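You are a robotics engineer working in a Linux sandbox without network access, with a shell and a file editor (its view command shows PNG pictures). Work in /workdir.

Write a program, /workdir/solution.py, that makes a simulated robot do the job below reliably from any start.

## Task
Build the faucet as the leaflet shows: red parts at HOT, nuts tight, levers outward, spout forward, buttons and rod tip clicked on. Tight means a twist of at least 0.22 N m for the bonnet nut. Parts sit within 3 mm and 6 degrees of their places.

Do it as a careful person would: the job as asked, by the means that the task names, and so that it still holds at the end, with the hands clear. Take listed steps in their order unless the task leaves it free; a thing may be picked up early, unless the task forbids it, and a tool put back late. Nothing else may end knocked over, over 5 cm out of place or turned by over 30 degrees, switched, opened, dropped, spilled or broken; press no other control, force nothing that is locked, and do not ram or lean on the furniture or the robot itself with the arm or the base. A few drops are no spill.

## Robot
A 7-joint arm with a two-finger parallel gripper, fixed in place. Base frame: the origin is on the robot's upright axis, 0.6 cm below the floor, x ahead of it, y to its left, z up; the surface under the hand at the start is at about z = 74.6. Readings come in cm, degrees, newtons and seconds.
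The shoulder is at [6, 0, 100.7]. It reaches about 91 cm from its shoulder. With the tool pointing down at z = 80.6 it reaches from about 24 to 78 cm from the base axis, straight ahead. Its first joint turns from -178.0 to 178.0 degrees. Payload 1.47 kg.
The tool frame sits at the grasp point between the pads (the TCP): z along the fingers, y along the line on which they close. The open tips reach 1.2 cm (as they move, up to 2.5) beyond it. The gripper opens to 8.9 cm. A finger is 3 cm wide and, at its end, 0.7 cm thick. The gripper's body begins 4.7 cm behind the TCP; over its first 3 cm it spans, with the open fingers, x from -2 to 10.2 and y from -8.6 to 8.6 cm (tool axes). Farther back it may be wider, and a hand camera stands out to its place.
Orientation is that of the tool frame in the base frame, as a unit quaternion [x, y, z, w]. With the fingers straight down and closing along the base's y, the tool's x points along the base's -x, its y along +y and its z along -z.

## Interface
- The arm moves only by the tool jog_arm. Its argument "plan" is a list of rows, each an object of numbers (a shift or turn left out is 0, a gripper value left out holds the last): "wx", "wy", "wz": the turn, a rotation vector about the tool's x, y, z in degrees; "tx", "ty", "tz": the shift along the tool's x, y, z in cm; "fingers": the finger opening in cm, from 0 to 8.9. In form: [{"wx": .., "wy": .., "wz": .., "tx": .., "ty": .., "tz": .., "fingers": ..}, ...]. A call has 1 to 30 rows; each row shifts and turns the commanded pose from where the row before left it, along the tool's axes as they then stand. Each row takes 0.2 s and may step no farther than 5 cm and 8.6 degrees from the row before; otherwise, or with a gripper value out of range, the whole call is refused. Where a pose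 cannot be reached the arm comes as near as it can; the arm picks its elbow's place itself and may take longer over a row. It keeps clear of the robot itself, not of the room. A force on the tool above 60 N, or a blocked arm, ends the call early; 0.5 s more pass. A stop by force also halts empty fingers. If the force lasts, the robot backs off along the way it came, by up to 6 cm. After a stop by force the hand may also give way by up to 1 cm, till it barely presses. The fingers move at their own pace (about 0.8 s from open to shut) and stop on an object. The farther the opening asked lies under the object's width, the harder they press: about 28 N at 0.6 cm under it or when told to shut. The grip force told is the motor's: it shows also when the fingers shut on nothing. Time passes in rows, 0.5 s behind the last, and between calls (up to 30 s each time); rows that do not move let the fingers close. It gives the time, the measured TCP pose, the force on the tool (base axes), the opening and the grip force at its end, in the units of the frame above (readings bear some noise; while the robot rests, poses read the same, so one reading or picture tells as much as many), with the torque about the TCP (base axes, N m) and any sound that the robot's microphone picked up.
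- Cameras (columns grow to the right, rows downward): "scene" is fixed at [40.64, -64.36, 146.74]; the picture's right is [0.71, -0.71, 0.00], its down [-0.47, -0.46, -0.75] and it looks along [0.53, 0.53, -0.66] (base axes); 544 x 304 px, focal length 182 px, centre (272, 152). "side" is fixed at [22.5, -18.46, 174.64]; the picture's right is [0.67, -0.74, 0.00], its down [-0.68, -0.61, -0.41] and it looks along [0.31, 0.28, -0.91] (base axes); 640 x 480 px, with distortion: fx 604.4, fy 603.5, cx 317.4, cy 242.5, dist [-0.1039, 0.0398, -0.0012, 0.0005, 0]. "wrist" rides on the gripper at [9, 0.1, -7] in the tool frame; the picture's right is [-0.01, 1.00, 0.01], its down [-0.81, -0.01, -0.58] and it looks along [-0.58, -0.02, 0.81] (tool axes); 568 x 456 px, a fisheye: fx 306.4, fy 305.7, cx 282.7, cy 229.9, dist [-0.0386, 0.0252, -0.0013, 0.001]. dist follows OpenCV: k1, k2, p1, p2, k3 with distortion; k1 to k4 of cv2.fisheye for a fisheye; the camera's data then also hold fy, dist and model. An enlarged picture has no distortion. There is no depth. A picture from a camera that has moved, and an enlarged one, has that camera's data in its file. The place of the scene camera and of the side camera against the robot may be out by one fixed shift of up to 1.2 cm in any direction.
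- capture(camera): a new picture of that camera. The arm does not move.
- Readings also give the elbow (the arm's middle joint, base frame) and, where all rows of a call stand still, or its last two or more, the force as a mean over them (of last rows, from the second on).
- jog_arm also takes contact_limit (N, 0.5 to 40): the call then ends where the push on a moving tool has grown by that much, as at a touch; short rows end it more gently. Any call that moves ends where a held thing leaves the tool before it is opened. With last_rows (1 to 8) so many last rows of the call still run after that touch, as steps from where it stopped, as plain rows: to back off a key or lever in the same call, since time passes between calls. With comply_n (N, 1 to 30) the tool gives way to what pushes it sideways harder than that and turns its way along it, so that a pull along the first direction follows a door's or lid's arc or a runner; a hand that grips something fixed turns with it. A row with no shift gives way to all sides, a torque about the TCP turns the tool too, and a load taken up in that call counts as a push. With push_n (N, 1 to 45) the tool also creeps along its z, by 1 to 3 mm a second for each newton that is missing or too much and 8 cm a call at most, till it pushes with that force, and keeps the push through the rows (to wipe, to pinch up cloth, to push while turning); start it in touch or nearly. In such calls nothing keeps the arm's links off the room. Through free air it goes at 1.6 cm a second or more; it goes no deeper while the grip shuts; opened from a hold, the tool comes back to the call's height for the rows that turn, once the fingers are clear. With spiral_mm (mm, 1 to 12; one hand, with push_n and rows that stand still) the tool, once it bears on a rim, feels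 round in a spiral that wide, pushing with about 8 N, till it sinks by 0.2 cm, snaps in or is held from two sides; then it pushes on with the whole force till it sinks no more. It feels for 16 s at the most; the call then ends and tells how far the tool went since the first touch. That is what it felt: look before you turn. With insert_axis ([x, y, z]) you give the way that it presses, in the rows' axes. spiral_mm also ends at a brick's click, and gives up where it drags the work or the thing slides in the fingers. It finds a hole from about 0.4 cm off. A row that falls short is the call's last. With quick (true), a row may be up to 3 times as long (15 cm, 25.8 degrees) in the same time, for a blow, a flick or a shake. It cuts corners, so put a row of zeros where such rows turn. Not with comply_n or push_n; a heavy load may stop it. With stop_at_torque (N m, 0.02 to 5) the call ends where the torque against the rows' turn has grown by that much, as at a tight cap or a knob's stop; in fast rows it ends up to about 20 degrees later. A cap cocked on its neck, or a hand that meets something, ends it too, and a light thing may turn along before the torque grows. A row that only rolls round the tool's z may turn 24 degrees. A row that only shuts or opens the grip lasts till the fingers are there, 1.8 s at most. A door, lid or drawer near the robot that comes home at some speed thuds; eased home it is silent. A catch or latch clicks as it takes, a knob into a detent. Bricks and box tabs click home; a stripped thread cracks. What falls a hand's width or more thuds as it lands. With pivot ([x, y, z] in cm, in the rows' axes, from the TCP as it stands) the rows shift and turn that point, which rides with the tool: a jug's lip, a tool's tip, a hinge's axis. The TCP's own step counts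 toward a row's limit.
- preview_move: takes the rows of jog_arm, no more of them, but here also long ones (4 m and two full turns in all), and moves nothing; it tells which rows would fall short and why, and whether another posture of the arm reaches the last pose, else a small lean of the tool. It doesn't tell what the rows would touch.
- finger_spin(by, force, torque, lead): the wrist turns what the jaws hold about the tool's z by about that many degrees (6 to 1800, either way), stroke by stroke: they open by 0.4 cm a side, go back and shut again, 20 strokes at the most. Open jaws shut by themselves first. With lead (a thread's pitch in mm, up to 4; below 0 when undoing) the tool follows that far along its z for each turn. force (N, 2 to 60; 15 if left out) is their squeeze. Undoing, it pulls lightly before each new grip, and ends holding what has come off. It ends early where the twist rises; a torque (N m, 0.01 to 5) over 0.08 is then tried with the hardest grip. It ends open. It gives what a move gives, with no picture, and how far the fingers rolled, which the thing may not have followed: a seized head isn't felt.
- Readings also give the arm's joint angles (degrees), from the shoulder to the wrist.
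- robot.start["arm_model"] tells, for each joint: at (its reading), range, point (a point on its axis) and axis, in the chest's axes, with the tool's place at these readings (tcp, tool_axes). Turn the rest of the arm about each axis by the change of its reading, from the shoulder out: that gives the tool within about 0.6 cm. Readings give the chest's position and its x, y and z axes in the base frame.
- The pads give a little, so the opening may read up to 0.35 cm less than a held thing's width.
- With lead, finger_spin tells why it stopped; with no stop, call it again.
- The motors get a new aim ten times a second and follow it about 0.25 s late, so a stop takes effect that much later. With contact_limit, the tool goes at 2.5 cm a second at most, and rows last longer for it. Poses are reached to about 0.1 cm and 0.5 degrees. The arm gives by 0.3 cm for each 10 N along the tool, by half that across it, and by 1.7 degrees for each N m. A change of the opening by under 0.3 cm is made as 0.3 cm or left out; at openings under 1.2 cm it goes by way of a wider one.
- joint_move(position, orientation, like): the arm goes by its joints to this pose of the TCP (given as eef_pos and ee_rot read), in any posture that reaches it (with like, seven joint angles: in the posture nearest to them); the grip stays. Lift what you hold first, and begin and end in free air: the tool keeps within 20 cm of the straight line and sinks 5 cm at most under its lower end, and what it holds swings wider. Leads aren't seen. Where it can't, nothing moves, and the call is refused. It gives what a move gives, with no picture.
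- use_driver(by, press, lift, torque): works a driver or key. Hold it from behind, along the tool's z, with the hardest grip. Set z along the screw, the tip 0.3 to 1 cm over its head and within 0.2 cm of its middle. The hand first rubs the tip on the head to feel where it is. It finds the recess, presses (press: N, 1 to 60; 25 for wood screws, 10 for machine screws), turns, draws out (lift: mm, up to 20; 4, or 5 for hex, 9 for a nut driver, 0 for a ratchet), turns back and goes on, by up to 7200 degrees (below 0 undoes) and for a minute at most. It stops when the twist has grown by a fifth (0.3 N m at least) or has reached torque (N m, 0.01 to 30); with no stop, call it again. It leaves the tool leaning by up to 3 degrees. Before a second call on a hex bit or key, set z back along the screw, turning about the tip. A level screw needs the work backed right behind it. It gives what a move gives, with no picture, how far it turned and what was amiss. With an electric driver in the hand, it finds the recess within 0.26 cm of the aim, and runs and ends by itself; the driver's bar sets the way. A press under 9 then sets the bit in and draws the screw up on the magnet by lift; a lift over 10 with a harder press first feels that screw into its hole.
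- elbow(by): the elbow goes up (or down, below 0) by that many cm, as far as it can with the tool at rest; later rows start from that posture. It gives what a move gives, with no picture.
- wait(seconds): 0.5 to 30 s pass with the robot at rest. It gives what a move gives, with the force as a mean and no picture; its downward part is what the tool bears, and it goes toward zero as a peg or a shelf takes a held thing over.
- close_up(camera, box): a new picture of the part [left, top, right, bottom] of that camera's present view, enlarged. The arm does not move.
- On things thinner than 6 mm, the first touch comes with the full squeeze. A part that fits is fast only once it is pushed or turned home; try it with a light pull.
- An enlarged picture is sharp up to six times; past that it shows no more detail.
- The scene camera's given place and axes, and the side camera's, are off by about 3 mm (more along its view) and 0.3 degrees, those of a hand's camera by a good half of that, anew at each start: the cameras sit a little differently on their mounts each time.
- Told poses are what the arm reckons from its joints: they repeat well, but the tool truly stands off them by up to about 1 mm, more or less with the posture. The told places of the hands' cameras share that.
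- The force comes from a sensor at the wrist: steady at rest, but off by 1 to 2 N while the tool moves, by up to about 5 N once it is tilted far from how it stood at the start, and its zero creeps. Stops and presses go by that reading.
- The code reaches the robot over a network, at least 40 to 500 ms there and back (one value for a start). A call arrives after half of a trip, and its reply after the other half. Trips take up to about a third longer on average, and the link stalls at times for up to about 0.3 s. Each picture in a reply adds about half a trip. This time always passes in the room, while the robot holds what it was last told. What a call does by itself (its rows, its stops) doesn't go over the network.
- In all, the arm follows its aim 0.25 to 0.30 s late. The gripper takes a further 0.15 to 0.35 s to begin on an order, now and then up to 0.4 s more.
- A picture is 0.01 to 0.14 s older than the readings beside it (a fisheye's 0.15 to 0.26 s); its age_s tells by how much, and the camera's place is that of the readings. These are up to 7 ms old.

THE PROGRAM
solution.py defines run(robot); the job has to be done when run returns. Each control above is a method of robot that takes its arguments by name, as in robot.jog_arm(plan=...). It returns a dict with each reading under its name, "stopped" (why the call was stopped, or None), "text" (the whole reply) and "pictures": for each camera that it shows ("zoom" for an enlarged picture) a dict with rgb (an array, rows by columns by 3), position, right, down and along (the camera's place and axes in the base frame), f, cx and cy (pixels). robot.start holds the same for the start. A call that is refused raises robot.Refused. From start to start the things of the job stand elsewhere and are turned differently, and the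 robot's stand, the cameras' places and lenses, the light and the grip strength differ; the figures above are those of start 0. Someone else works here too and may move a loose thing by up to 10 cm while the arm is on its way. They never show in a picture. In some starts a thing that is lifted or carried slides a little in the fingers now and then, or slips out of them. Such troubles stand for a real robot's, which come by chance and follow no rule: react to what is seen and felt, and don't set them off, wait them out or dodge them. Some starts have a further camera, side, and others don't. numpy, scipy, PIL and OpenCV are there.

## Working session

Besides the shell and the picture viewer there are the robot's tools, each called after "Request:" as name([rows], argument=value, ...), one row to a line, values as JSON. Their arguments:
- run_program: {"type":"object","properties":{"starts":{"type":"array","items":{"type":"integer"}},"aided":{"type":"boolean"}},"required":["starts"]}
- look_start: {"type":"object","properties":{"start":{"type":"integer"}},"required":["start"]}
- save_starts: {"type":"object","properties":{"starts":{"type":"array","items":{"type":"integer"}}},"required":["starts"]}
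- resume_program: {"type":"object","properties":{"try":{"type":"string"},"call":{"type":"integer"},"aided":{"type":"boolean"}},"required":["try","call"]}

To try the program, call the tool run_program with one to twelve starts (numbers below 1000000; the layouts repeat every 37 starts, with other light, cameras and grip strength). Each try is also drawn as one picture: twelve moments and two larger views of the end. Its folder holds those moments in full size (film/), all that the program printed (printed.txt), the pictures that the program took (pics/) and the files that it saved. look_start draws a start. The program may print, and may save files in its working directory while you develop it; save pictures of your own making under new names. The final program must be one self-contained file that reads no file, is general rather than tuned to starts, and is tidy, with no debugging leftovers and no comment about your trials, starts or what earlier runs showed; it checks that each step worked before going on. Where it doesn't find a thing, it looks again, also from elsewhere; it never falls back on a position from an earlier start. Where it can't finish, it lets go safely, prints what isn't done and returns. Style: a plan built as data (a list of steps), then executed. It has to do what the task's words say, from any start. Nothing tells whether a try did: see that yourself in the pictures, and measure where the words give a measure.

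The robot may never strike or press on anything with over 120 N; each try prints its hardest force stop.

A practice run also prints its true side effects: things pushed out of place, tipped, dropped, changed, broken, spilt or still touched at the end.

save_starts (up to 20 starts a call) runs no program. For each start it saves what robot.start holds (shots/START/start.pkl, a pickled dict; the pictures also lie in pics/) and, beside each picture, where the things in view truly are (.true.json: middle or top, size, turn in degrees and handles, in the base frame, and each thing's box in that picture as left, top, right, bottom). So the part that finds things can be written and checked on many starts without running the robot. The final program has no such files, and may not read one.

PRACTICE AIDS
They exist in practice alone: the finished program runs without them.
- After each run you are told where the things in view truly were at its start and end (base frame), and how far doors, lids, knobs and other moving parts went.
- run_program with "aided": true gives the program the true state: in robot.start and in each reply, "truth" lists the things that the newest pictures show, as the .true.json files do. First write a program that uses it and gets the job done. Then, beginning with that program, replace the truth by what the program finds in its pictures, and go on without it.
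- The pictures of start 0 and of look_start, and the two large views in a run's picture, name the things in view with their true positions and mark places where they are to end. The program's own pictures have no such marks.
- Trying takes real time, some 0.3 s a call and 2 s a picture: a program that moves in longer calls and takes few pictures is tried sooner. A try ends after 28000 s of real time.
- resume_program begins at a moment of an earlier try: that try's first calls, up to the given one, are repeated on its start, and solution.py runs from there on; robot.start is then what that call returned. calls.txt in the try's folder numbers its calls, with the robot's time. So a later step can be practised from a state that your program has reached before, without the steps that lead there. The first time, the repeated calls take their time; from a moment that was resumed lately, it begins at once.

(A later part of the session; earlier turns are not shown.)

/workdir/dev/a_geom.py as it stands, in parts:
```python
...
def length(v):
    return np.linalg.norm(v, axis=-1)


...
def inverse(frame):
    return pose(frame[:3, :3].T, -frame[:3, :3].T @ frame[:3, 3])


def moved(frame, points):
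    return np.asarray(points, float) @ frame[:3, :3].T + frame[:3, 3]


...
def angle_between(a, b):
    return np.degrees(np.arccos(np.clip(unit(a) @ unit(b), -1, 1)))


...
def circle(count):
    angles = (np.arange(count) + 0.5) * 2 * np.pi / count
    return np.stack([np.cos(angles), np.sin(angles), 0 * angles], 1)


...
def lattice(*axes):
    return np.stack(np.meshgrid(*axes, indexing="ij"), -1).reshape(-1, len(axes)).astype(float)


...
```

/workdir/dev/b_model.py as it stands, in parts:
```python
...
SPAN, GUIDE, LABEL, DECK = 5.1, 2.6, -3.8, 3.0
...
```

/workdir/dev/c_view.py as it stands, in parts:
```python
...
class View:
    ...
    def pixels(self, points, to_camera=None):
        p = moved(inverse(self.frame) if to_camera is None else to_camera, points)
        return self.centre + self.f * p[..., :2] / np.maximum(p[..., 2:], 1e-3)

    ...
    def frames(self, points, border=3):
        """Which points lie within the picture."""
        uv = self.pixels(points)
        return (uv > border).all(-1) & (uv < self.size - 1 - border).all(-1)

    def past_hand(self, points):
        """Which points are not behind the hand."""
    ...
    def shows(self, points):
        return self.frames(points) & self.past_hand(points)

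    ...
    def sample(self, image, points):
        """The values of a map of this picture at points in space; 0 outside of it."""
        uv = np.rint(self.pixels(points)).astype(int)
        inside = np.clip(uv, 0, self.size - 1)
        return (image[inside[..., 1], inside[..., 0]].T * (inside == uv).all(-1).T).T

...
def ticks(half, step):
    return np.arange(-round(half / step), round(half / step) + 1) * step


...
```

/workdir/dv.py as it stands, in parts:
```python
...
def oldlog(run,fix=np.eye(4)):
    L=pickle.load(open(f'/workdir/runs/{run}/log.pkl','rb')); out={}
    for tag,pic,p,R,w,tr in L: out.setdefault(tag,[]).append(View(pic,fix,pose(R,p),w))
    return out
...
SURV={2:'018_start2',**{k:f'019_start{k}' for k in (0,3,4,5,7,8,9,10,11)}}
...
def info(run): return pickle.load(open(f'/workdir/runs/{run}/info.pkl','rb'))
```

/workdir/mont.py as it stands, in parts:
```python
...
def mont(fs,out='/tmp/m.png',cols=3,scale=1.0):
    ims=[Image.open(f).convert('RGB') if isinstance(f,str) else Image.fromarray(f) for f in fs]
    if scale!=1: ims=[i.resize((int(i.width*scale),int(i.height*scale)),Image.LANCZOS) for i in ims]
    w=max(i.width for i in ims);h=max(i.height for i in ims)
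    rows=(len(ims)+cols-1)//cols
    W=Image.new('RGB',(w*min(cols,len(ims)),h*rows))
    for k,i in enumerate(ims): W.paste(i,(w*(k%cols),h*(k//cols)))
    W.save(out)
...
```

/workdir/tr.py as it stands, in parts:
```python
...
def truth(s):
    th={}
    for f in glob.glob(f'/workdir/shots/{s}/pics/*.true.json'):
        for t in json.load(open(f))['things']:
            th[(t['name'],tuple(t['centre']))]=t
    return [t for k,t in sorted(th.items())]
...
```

```bash
cd /workdir && cat dev/e_find.py dev/x2.py dev/x_survey.py dv.py tr.py mont.py build.sh py
```

```text
# ---------------------------------------------------------------- finding the faucet

TABLE_ABOUT = 74.0


def faucet_marks(hot):
    """Points of the faucet's frame that have a telling colour, if HOT is on this side."""
    label = lattice((-0.5, 0.5), np.linspace(-1.8, 1.8, 5), [0]) + LABEL * X
    rim = circle(8) * 1.1 + 4.2 * Z
    around = np.vstack([lattice((-8, 9), ticks(9, 3), [-DECK]), lattice(ticks(4, 2), (-13.5, 13.5), [-DECK])])
    return [("warm", label + hot * SPAN * Y), ("cool", label - hot * SPAN * Y),
            ("warm", rim + SPAN * Y), ("warm", rim - SPAN * Y), ("warm", circle(8) * 0.85 + 5.2 * Z),
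            ("speckled", lattice((-4, 0, 5), [9.5], [0])), ("speckled", lattice((-4, 0, 5), [-9.5], [0])),
            ("speckled", lattice([4.8], ticks(6, 3), [0])), ("plain", around)]


def match_marks(views, hot, frames, shifts):
    """The best score of the faucet's colours over all shifts of the frames, the side and the pose."""
    best = (0.0, hot, frames[0])
    for frame in frames:
        seen = [np.mean([v.sample(v.tints[colour], moved(frame, points) + shifts[:, None]).mean(1) for v in views], 0)
                for colour, points in faucet_marks(hot)]
        scores = np.prod(seen, 0) ** (1 / len(seen))
        if scores.max() > best[0]:
            best = (scores.max(), hot, shift(shifts[scores.argmax()]) @ frame)
    return best


def spot_faucet(view):
    """The faucet's score, HOT side and rough pose from one wide view."""
    span = int(view.f / 5)
    rows, columns = np.nonzero((view.tints["warm"] * cv2.blur(view.tints["speckled"], (span, span)))[::2, ::2] > 0.25)
    tops = view.on_level(2 * np.column_stack([np.r_[columns, 0], np.r_[rows, 0]]), TABLE_ABOUT + DECK + 5.2)
    frames = [shift(-5.2 * Z) @ turn(yaw * Z) for yaw in range(0, 360, 5)]
    guesses = [match_marks([view], hot, frames, tops[::len(tops) // 2500 + 1]) for hot in (1, -1)]
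    return max(guesses, key=lambda guess: guess[0])


def align_faucet(views, hot, frame):
    """The faucet's pose to a few millimetres, from near views and a rough pose."""
    _, _, frame = match_marks(views, hot, [frame @ turn(yaw * Z) for yaw in ticks(12, 3)],
                              lattice(ticks(2.5, 0.5), ticks(2.5, 0.5), ticks(3, 0.75)))
    for reach, step, swivel in ((1.8, 0.3, 2.5), (0.45, 0.15, 0.8)):
        frame, _ = best_fit(views, POSTS, [frame @ turn(yaw * Z) for yaw in ticks(3 * swivel, swivel)],
                            lattice(ticks(reach, step), ticks(reach, step), ticks(1.4 * reach, 2 * step)), step + 0.05)
    return frame


def calibrate(post_views, finger_views, hot, faucet):
    """Fits the error of the camera's told place on the hand, and the faucet's pose, to the views.

    Gives both, and the share of the posts' edges that fit in the worst view.
    """
    def corrected(error):
        for view in post_views + finger_views:
            view.frame = view.told @ error
        return error

    def changed(x):
        return shift(x[:3]) @ turn(x[3:6]), nudged(faucet, x[6:], faucet[:3, 3])

    def sights(x):
        error, frame = changed(x)
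        wanted = [(v, POSTS, frame) for v in post_views] + [(v, f, v.tool) for v, f in zip(finger_views, fingers)]
        return [(v, body, v.frame @ inverse(v.frame @ error) @ at, ()) for v, body, at in wanted]

    fingers = [finger_body(v.opening) for v in finger_views]
    corrected(np.eye(4))
    offsets = lattice(*[ticks(0.8, 0.1)] * 3)
    scores = sum(scan([v], f, v.tool, -offsets @ v.frame[:3, :3].T, 0.12) for v, f in zip(finger_views, fingers))
    mount_error = corrected(shift(offsets[np.argmax(scores - 0.1 * length(offsets) ** 2)]))
    faucet = align_faucet(post_views, hot, faucet)
    for reach in (0.4, 0.25, 0.15):
        change, _ = adjust(sights, [0.2] * 3 + [0.3] * 3 + [0.3, 0.3, 0.5, 0, 0, 2], reach)
        further, faucet = changed(change)
        mount_error = corrected(mount_error @ further)
    return mount_error, faucet, min(refine([v], POSTS, faucet, [0.05] * 3 + [0] * 3, 0.1)[1] for v in post_views)


import pickle,time
np.set_printoptions(precision=2,suppress=True,linewidth=170)
LOG=[]; TAG=['']
_enl=Arm.enlarge
def _enlarge(self,box):
    v=_enl(self,box)
    LOG.append((TAG[0],dict(rgb=v.rgb.astype('uint8'),position=v.told[:3,3],right=v.told[:3,0],down=v.told[:3,1],along=v.told[:3,2],f=v.f,cx=v.centre[0]+.5,cy=v.centre[1]+.5),v.tool[:3,3],v.tool[:3,:3],v.opening,None)); return v
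Arm.enlarge=_enlarge
def run(robot):
  a=Arm(robot); info={}
  def above(level): return lambda tool: max(0,level-moved(tool,box_corners(hand_boxes(4)))[:,2].min())
  try:
    b0=a.linkage.bearing(a.tool[:3,3]); TAG[0]='search'
    for d in (0,-40,40,-80,80):
        spot=a.linkage.shoulder*[1,1,0]+moved(turn((b0+d)*Z),[44,0,TABLE_ABOUT])
        a.travel(a.viewpoint(spot,42),above(100),WIDEST); v=a.look(spot,27); sc,hot,F=spot_faucet(v); print('spot',d,round(sc,2),hot,F[:3,3],heading(F[:3,0]))
        if sc>.55: break
    TAG[0]='posts'; vs=[]
    for sw in (-110,0,110):
        a.travel(a.viewpoint(F[:3,3],25,sw,(-17,-10,0)),above(88),WIDEST); a.rest(); vs.append(a.look(moved(F,POSTS.skin),3))
    TAG[0]='fingers'; fs=[]
    for w in (6,2.5):
        a.grip(w); a.rest(); fs.append(a.look(moved(a.tool,finger_body(w).skin),.6))
    a.mount_error,F,sh=calibrate(vs,fs,hot,F)
    print('cal',round(sh,2),F[:3,3],heading(F[:3,0]),a.mount_error[:3,3],turn_of(a.mount_error))
    info.update(F=F,fix=a.mount_error,hot=hot); TAG[0]='survey'
    for i,y in enumerate((-40,-20,0,20,40)):
        for x in (-15,2,19)[::1 if i%2 else -1]:
            spot=moved(F,[x,y,-DECK]); a.travel(a.viewpoint(spot,40),above(F[2,3]+24),WIDEST); a.rest(); a.look(spot,19)
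  finally: pickle.dump(LOG,open('log.pkl','wb')); pickle.dump(info,open('info.pkl','wb'))
import pickle,sys,time
import numpy as np
np.set_printoptions(precision=3,suppress=True,linewidth=170)
import glob
for _f in sorted(glob.glob('/workdir/dev/[a-h]_*.py')): exec(compile(open(_f).read(),_f,'exec'))
from mont import mont
def oldlog(run,fix=np.eye(4)):
    L=pickle.load(open(f'/workdir/runs/{run}/log.pkl','rb')); out={}
    for tag,pic,p,R,w,tr in L: out.setdefault(tag,[]).append(View(pic,fix,pose(R,p),w))
    return out
def draw(view,items,k=1,gain=1.0):
    im=np.clip(255*(view.rgb/255)**(1/gain),0,255).astype(np.uint8)
    im=cv2.resize(im,None,fx=k,fy=k,interpolation=cv2.INTER_CUBIC)
    for it in items:
        _,uv,n=view.outline(it[0],it[1],it[2] if len(it)>2 else ())
        if not len(uv): continue
        o,c=view.edge_offsets(uv,n,2.5)
        for p,oo,cc in zip(uv,o,c):
            cv2.circle(im,tuple(np.round(((p+.5)*k-.5)*8).astype(int).tolist()),9,(0,255,0) if cc>.3 and abs(oo)<2 else (255,0,255),-1,cv2.LINE_AA,3)
    return im
def fitdims(sights,x0,spread,windows=(12,12,8,8,5,5,3,3,2,2,2),verbose=True):
    """like adjust, but bodies depend on x as well"""
    x0=np.array(x0,float); x=x0.copy(); spread=np.array(spread,float); free=np.flatnonzero(spread)
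    for w in windows:
        S=sights(x); V=[sights(x+1e-5*np.eye(len(x))[i]) for i in free]
        N=np.diag(spread[free]**-2.); b=-(x-x0)[free]/spread[free]**2; hits=[];res=[]
        for k,(view,body,fr,scr) in enumerate(S):
            eye=moved(inverse(fr),view.eye); P,Tn=body.all_edges(eye,body.gap)
            seen=~body.hides(P,eye)&view.shows(moved(fr,P))
            uv=view.pixels(moved(fr,P[seen])); n=unit(view.pixels(moved(fr,P[seen]+.01*Tn[seen]))-uv)[:,::-1]*[-1,1]
            o,c=view.edge_offsets(uv,n,w); J=[]
            for v in V:
                Q=v[k][1].all_edges(eye,body.gap)[0]
                if len(Q)!=len(P): Q=P
                J.append(((view.pixels(moved(v[k][2],Q[seen]))-uv)*n).sum(1)/1e-5)
            J=np.array(J).T; W=c*np.maximum(1-(o/(1.2*w))**2,0)**2
            N+=J.T*W@J/w**2*4; b+=J.T@(W*o)/w**2*4; hits.append(W.mean()); res.append(np.sqrt((W*o*o).sum()/W.sum()))
        x[free]+=np.linalg.solve(N,b)
    if verbose: print('hits',np.round(hits,2),'rms',np.round(res,2))
    return x
def P6(x): return shift(x[:3])@turn(x[3:6])
SURV={2:'018_start2',**{k:f'019_start{k}' for k in (0,3,4,5,7,8,9,10,11)}}
DECKS={0:77.62,2:76.02,3:76.68,4:76.95,5:77.65,6:76.43,7:77.12,8:77.02,9:76.88,10:76.65,11:76.12}
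def info(run): return pickle.load(open(f'/workdir/runs/{run}/info.pkl','rb'))
import json,glob,pickle
def truth(s):
    th={}
    for f in glob.glob(f'/workdir/shots/{s}/pics/*.true.json'):
        for t in json.load(open(f))['things']:
            th[(t['name'],tuple(t['centre']))]=t
    return [t for k,t in sorted(th.items())]
def start(s): return pickle.load(open(f'/workdir/shots/{s}/start.pkl','rb'))
import sys
from PIL import Image
def mont(fs,out='/tmp/m.png',cols=3,scale=1.0):
    ims=[Image.open(f).convert('RGB') if isinstance(f,str) else Image.fromarray(f) for f in fs]
    if scale!=1: ims=[i.resize((int(i.width*scale),int(i.height*scale)),Image.LANCZOS) for i in ims]
    w=max(i.width for i in ims);h=max(i.height for i in ims)
    rows=(len(ims)+cols-1)//cols
    W=Image.new('RGB',(w*min(cols,len(ims)),h*rows))
    for k,i in enumerate(ims): W.paste(i,(w*(k%cols),h*(k//cols)))
    W.save(out)
if __name__=='__main__':
    mont(sys.argv[3:],cols=int(sys.argv[1]),scale=float(sys.argv[2]))
#!/bin/bash
cd /workdir; cat dev/[a-h]_*.py "$@" > solution.py
#!/bin/bash
rm -f /tmp/m.png; cd /workdir; PYTHONPATH=$PYTHONPATH:/workdir exec python3 "$@"
```

```bash
cd /workdir && cat > /tmp/t1.py <<'E'
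from dv import *
import tr
for t in tr.truth(7): print({k:v for k,v in t.items() if k!='box'})
I=info(SURV[7]); L=oldlog(SURV[7],I['fix'])
mont([v.rgb.astype('uint8') for v in L['survey']],cols=5,scale=0.6)
print([ (round(v.f), v.size) for v in L['survey']][:3])
E
./py /tmp/t1.py; cat runs/019_start7/calls.txt | tail -5; ls runs/019_start7
```

```text
{'name': 'bonnet nut', 'centre': [18.7, 51.4, 74.9], 'size': [3.4, 3.4, 1.6], 'yaw': -99.0, 'tilt': 0, 'foot_top_z': [74.1, 75.7]}
{'name': 'bonnet nut', 'centre': [49.5, 15.7, 74.9], 'size': [3.4, 3.4, 1.6], 'yaw': -48.0, 'tilt': 0, 'foot_top_z': [74.1, 75.7]}
{'name': 'cold cartridge', 'centre': [58.5, 16.4, 76.5], 'size': [2.3, 2.3, 4.8], 'yaw': -56.0, 'tilt': 0, 'foot_top_z': [74.1, 78.9]}
{'name': 'cold index button', 'centre': [10.5, 51.8, 74.9], 'size': [1.9, 1.9, 1.6], 'yaw': 46.0, 'tilt': 0, 'foot_top_z': [74.1, 75.7]}
{'name': 'cover plate', 'centre': [32.8, 31.5, 75.0], 'size': [15.6, 5.8, 1.8], 'yaw': -98.0, 'tilt': 0, 'foot_top_z': [74.1, 75.9]}
{'name': 'faucet handle', 'centre': [25.5, 59.6, 77.3], 'size': [9.4, 4.3, 6.3], 'yaw': -130.0, 'tilt': 0, 'foot_top_z': [74.1, 80.4]}
{'name': 'faucet handle', 'centre': [41.3, 50.1, 77.3], 'size': [9.4, 4.3, 6.3], 'yaw': -133.0, 'tilt': 0, 'foot_top_z': [74.1, 80.4]}
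{'name': 'hot cartridge', 'centre': [64.9, 29.6, 77.7], 'size': [2.3, 2.3, 4.8], 'yaw': 54.0, 'tilt': 0, 'foot_top_z': [75.3, 80.1]}
{'name': 'hot index button', 'centre': [28.2, 49.5, 74.9], 'size': [1.9, 1.9, 1.6], 'yaw': -107.0, 'tilt': 0, 'foot_top_z': [74.1, 75.7]}
{'name': 'lift rod', 'centre': [65.0, 27.3, 78.9], 'size': [0.6, 0.6, 7.2], 'yaw': -21.0, 'tilt': 0, 'foot_top_z': [75.3, 82.5]}
{'name': 'lift rod tip', 'centre': [49.8, 28.5, 75.0], 'size': [1.6, 1.6, 1.8], 'yaw': -166.0, 'tilt': 0, 'foot_top_z': [74.1, 75.9]}
{'name': 'spout', 'centre': [82.2, 24.7, 75.5], 'size': [3.2, 10.8, 12.4], 'yaw': 101.0, 'tilt': 94, 'foot_top_z': [73.4, 77.5]}
{'name': 'spout ring', 'centre': [59.6, 52.1, 74.6], 'size': [3.4, 3.4, 0.9], 'yaw': -25.0, 'tilt': 0, 'foot_top_z': [74.1, 75.0]}
{'name': 'valve seat', 'centre': [20.7, 46.5, 74.8], 'size': [1.5, 1.5, 1.4], 'yaw': -21.0, 'tilt': 0, 'foot_top_z': [74.1, 75.5]}
{'name': 'valve seat', 'centre': [46.5, 22.6, 74.8], 'size': [1.5, 1.5, 1.4], 'yaw': -59.0, 'tilt': 0, 'foot_top_z': [74.1, 75.5]}
[(482, array([568, 568])), (482, array([568, 568])), (464, array([568, 568]))]
108 108.2 s joint_move
109 109.3 s joint_move
110 110.3 s jog_arm
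111 111.3 s jog_arm
112 111.3 s close_up
calls.txt
film
film.png
info.pkl
log.pkl
pics
printed.txt
solution.py
```

View /tmp/m.png

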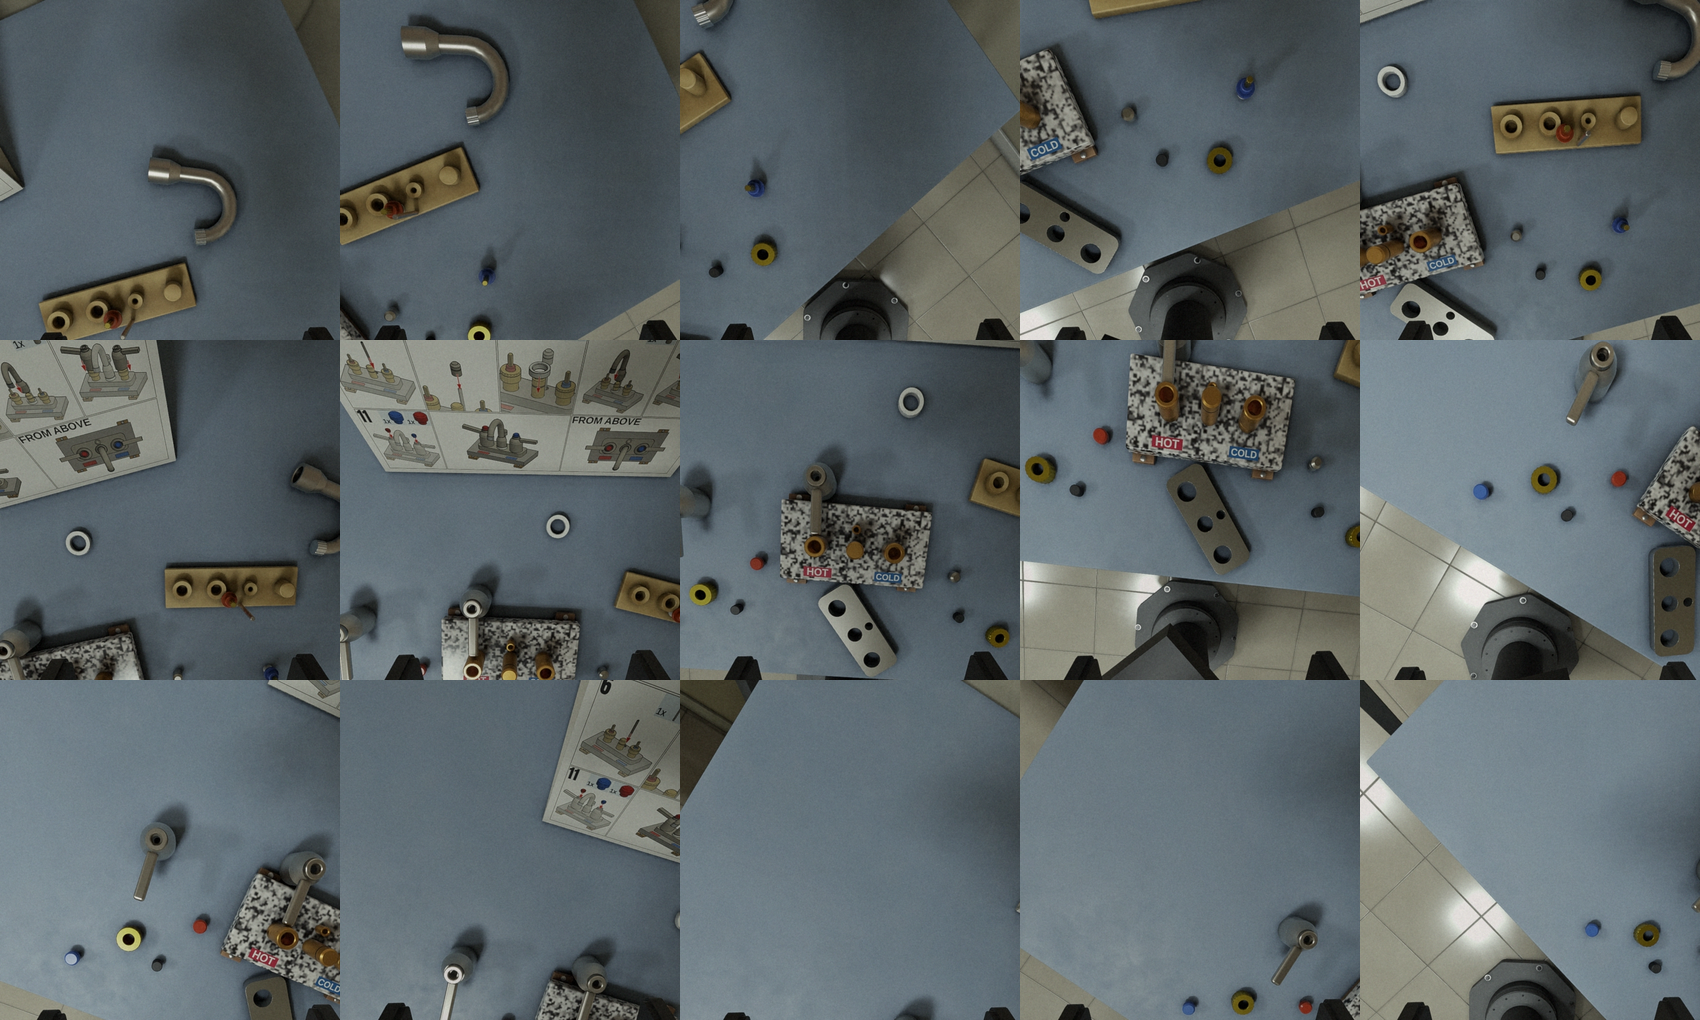

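```bash
cd /workdir && cat > /tmp/t1.py <<'E'
from dv import *
import tr
allp={}
for s,run in SURV.items():
    F=info(run)['F']
    for t in tr.truth(s):
        p=moved(inverse(F),t['centre'])
        allp.setdefault(t['name'],[]).append((s,round(p[0]),round(p[1]),t['tilt'],round(t['foot_top_z'][0]-F[2,3]+3,1)))
for k,v in allp.items(): print(k,' '.join(f"{s}:({x},{y}){'' if t==0 else '/t%d'%t}{'' if abs(z)<.3 else '/z%.1f'%z}" for s,x,y,t,z in v))
for s in (37,39,40,41,42,43,44,45,46,47,48,74):
    print(s,[(t['name'],t['tilt']) for t in tr.truth(s) if t['tilt'] and t['name']!='spout'],len(tr.truth(s)), {t['name']:t['size'] for t in tr.truth(s) if t['name'] in('cover plate','valve seat')})
E
./py /tmp/t1.py
```

```text
bonnet nut 2:(-11,-24) 2:(-6,-24) 0:(-3,-27) 0:(6,-24) 3:(-11,-26) 3:(-7,16) 4:(-15,18) 4:(-6,21) 5:(-9,25) 5:(1,14) 7:(-9,23) 7:(-13,-24) 8:(-12,22) 8:(-3,27) 9:(-11,30) 9:(-5,13) 10:(-13,-24) 10:(-5,-24) 11:(-2,40) 11:(-3,23)
cold cartridge 2:(12,-4) 0:(-18,-12) 3:(-1,-12) 4:(6,-19) 5:(-21,-28) 7:(-6,-30) 8:(14,14) 9:(7,11) 10:(19,-23) 11:(19,6)
cold index button 2:(-18,-23) 0:(-14,-16) 3:(-17,-22) 4:(-6,-13) 5:(10,40) 7:(-14,29) 8:(-8,-16) 9:(-11,11) 10:(-16,-13) 11:(8,2)
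cover plate 2:(-10,-4) 0:(-10,-2) 3:(-13,0) 4:(-13,-1) 5:(-16,10) 7:(-13,-2) 8:(-13,-3) 9:(-14,-2) 10:(-11,-2) 11:(-16,12)
faucet handle 2:(16,26) 2:(15,7) 0:(10,13) 0:(13,0) 3:(10,20) 3:(16,0) 4:(3,24) 4:(4,14) 5:(-3,36) 5:(11,24) 7:(2,23) 7:(6,6) 8:(-12,33) 8:(5,32) 9:(-5,38) 9:(10,36) 10:(7,6) 10:(13,23) 11:(5,31) 11:(16,17)
hot cartridge 2:(18,-15) 0:(1,-14) 3:(-4,-25) 4:(6,-40) 5:(12,2) 7:(8,-26)/z1.2 8:(3,-40) 9:(-18,-14) 10:(15,-2) 11:(8,10)
hot index button 2:(-8,-31) 0:(3,24) 3:(-14,22) 4:(-15,-19) 5:(-15,-24) 7:(-4,14) 8:(-10,-23) 9:(-4,-17) 10:(-8,18) 11:(-6,-14)
lift rod 2:(7,-28)/z1.1 0:(11,-26)/z1.2 3:(10,-16)/z1.3 4:(14,-25)/z1.3 5:(1,-29)/z1.3 7:(7,-27)/z1.2 8:(3,-23)/z1.2 9:(9,-33)/z1.3 10:(7,-34)/z1.3 11:(14,-23)/z1.2
lift rod tip 2:(-11,29) 0:(-7,-19) 3:(0,24) 4:(-8,32) 5:(-1,-13) 7:(-3,-16) 8:(7,-1) 9:(-12,15) 10:(-8,26) 11:(-1,12)
parts block 2:(5,-24) 3:(12,-15) 5:(4,-28)
spout 2:(3,-38)/t94/z-0.8 0:(9,-36)/t96/z-1.3 3:(5,-28)/t90/z-0.6 4:(5,-27)/t94/z-0.7 5:(24,-36)/t94/z-0.7 7:(17,-41)/t94/z-0.7 8:(7,-34)/t87/z-0.9 9:(1,-37)/t94/z-0.7 10:(3,-55)/t94/z-0.7 11:(11,-38)/t94/z-0.8
spout ring 2:(-12,17) 0:(7,29) 3:(11,32) 4:(12,5) 5:(-14,0) 7:(20,-6) 8:(7,-39) 9:(-12,-16) 10:(-12,-30) 11:(8,-14)
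valve seat 2:(-10,22) 2:(-8,12) 0:(-17,8) 0:(-4,28) 3:(-12,-14) 3:(-10,-21) 4:(-9,15) 4:(-5,-24) 5:(10,8) 5:(-7,-16) 7:(-11,18) 7:(-10,-18) 8:(-14,13) 8:(-5,-27) 9:(-8,-11) 9:(0,-21) 10:(-5,25) 10:(0,25) 11:(-16,-22) 11:(-12,-21)
37 [] 16 {'cover plate': [15.6, 5.8, 1.8], 'valve seat': [1.5, 1.5, 1.4]}
39 [] 16 {'cover plate': [15.6, 5.8, 1.8], 'valve seat': [1.5, 1.5, 1.4]}
40 [] 16 {'cover plate': [15.6, 5.8, 1.8], 'valve seat': [1.5, 1.5, 1.4]}
41 [] 16 {'cover plate': [15.6, 5.8, 1.8], 'valve seat': [1.5, 1.5, 1.4]}
42 [] 15 {'cover plate': [15.6, 5.8, 1.8], 'valve seat': [1.5, 1.5, 1.4]}
43 [] 15 {'cover plate': [15.6, 5.8, 1.8], 'valve seat': [1.5, 1.5, 1.4]}
44 [] 16 {'cover plate': [15.6, 5.8, 1.8], 'valve seat': [1.5, 1.5, 1.4]}
45 [('spout ring', 1)] 15 {'cover plate': [15.6, 5.8, 1.8], 'valve seat': [1.5, 1.5, 1.4]}
46 [] 15 {'cover plate': [15.6, 5.8, 1.8], 'valve seat': [1.5, 1.5, 1.4]}
47 [] 15 {'cover plate': [15.6, 5.8, 1.8], 'valve seat': [1.5, 1.5, 1.4]}
48 [] 16 {'cover plate': [15.6, 5.8, 1.8], 'valve seat': [1.5, 1.5, 1.4]}
74 [] 16 {'cover plate': [15.6, 5.8, 1.8], 'valve seat': [1.5, 1.5, 1.4]}
```

```bash
cd /workdir && cat > /tmp/t1.py <<'E'
from dv import *
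ims=[]
def chroma(v):
    l=np.log(cv2.GaussianBlur(v.rgb,(0,0),1.5)+8); return l-l.mean(2,keepdims=True)
cells=lattice(ticks(40,.5),ticks(70,.5),[0])+[5,0,-DECK]; shp=(161,281)
for s,run in SURV.items():
    I=info(run); F=I['F']; V=oldlog(run,I['fix'])['survey']
    W=moved(F,cells)
    near=moved(F,circle(60)*17-DECK*Z)
    C=[chroma(v) for v in V]
    col=np.median(np.vstack([v.sample(c,near)[v.shows(near)] for v,c in zip(V,C)]),0)
    print(s,col,length(col))
    D=np.array([np.where(v.shows(W),v.sample(length(c-col),W),np.nan) for v,c in zip(V,C)])
    import warnings; warnings.simplefilter('ignore')
    d=np.nanmin(D,0).reshape(shp)/length(col)
    im=cv2.applyColorMap(np.clip(np.nan_to_num(d,nan=0)*128,0,255).astype('uint8'),cv2.COLORMAP_JET)[::-1,::-1,::-1]
    ims.append(cv2.resize(im,None,fx=2,fy=2,interpolation=0))
mont(ims,cols=3)
E
./py /tmp/t1.py
```

```text
2 [-0.102  0.02   0.083] 0.13318472
0 [-0.139  0.025  0.114] 0.18143211
3 [-0.039 -0.025  0.064] 0.07883227
4 [-0.193  0.033  0.159] 0.25186622
5 [-0.118  0.013  0.105] 0.15872861
7 [-0.103  0.018  0.086] 0.13538939
8 [-0.152  0.031  0.121] 0.19637309
9 [-0.098  0.028  0.07 ] 0.12388397
10 [-0.156 -0.015  0.172] 0.23214962
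11 [-0.115  0.031  0.086] 0.14682128
```

View /tmp/m.png

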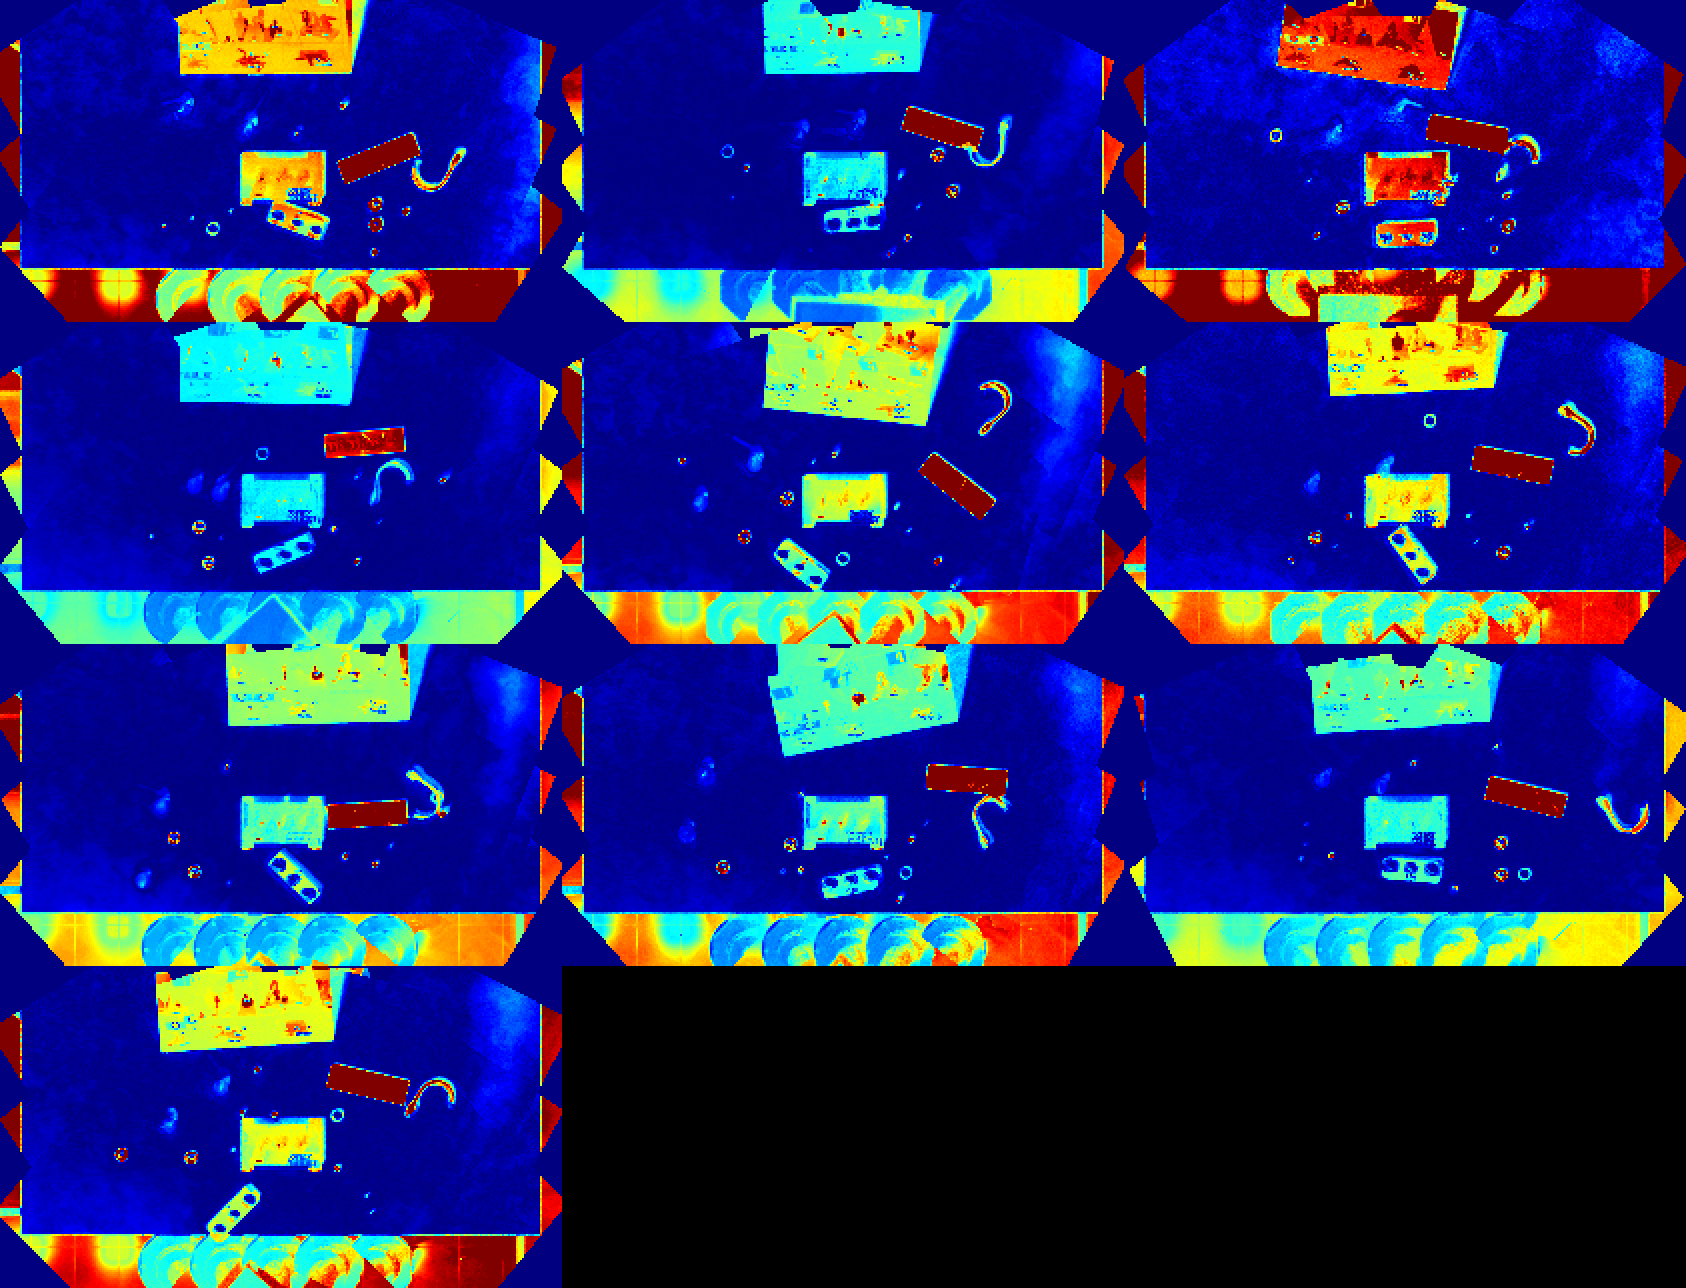

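```bash
cd /workdir && cat > /tmp/t1.py <<'E'
from dv import *
import tr
ims=[]
for s,run in SURV.items():
    I=info(run); F=I['F']; V=oldlog(run,I['fix'])['survey']
    for nm in ('valve seat','lift rod tip','cold index button','hot index button','spout ring','bonnet nut','cold cartridge','lift rod'):
        t=[t for t in tr.truth(s) if t['name']==nm][0]; p=np.array(t['centre'])
        vs=[v for v in V if v.frames(p,40) and v.past_hand(p[None])[0]]
        vs.sort(key=lambda v: angle_between(v.eye-p,Z))
        for v in (vs[0],vs[-1]):
            ims.append(cv2.resize(cv2.getRectSubPix(v.rgb.astype('uint8'),(52,52),tuple(v.pixels(p))),None,fx=2,fy=2,interpolation=cv2.INTER_CUBIC))
mont(ims,cols=16)
E
./py /tmp/t1.py
```

```text
(no output)
```

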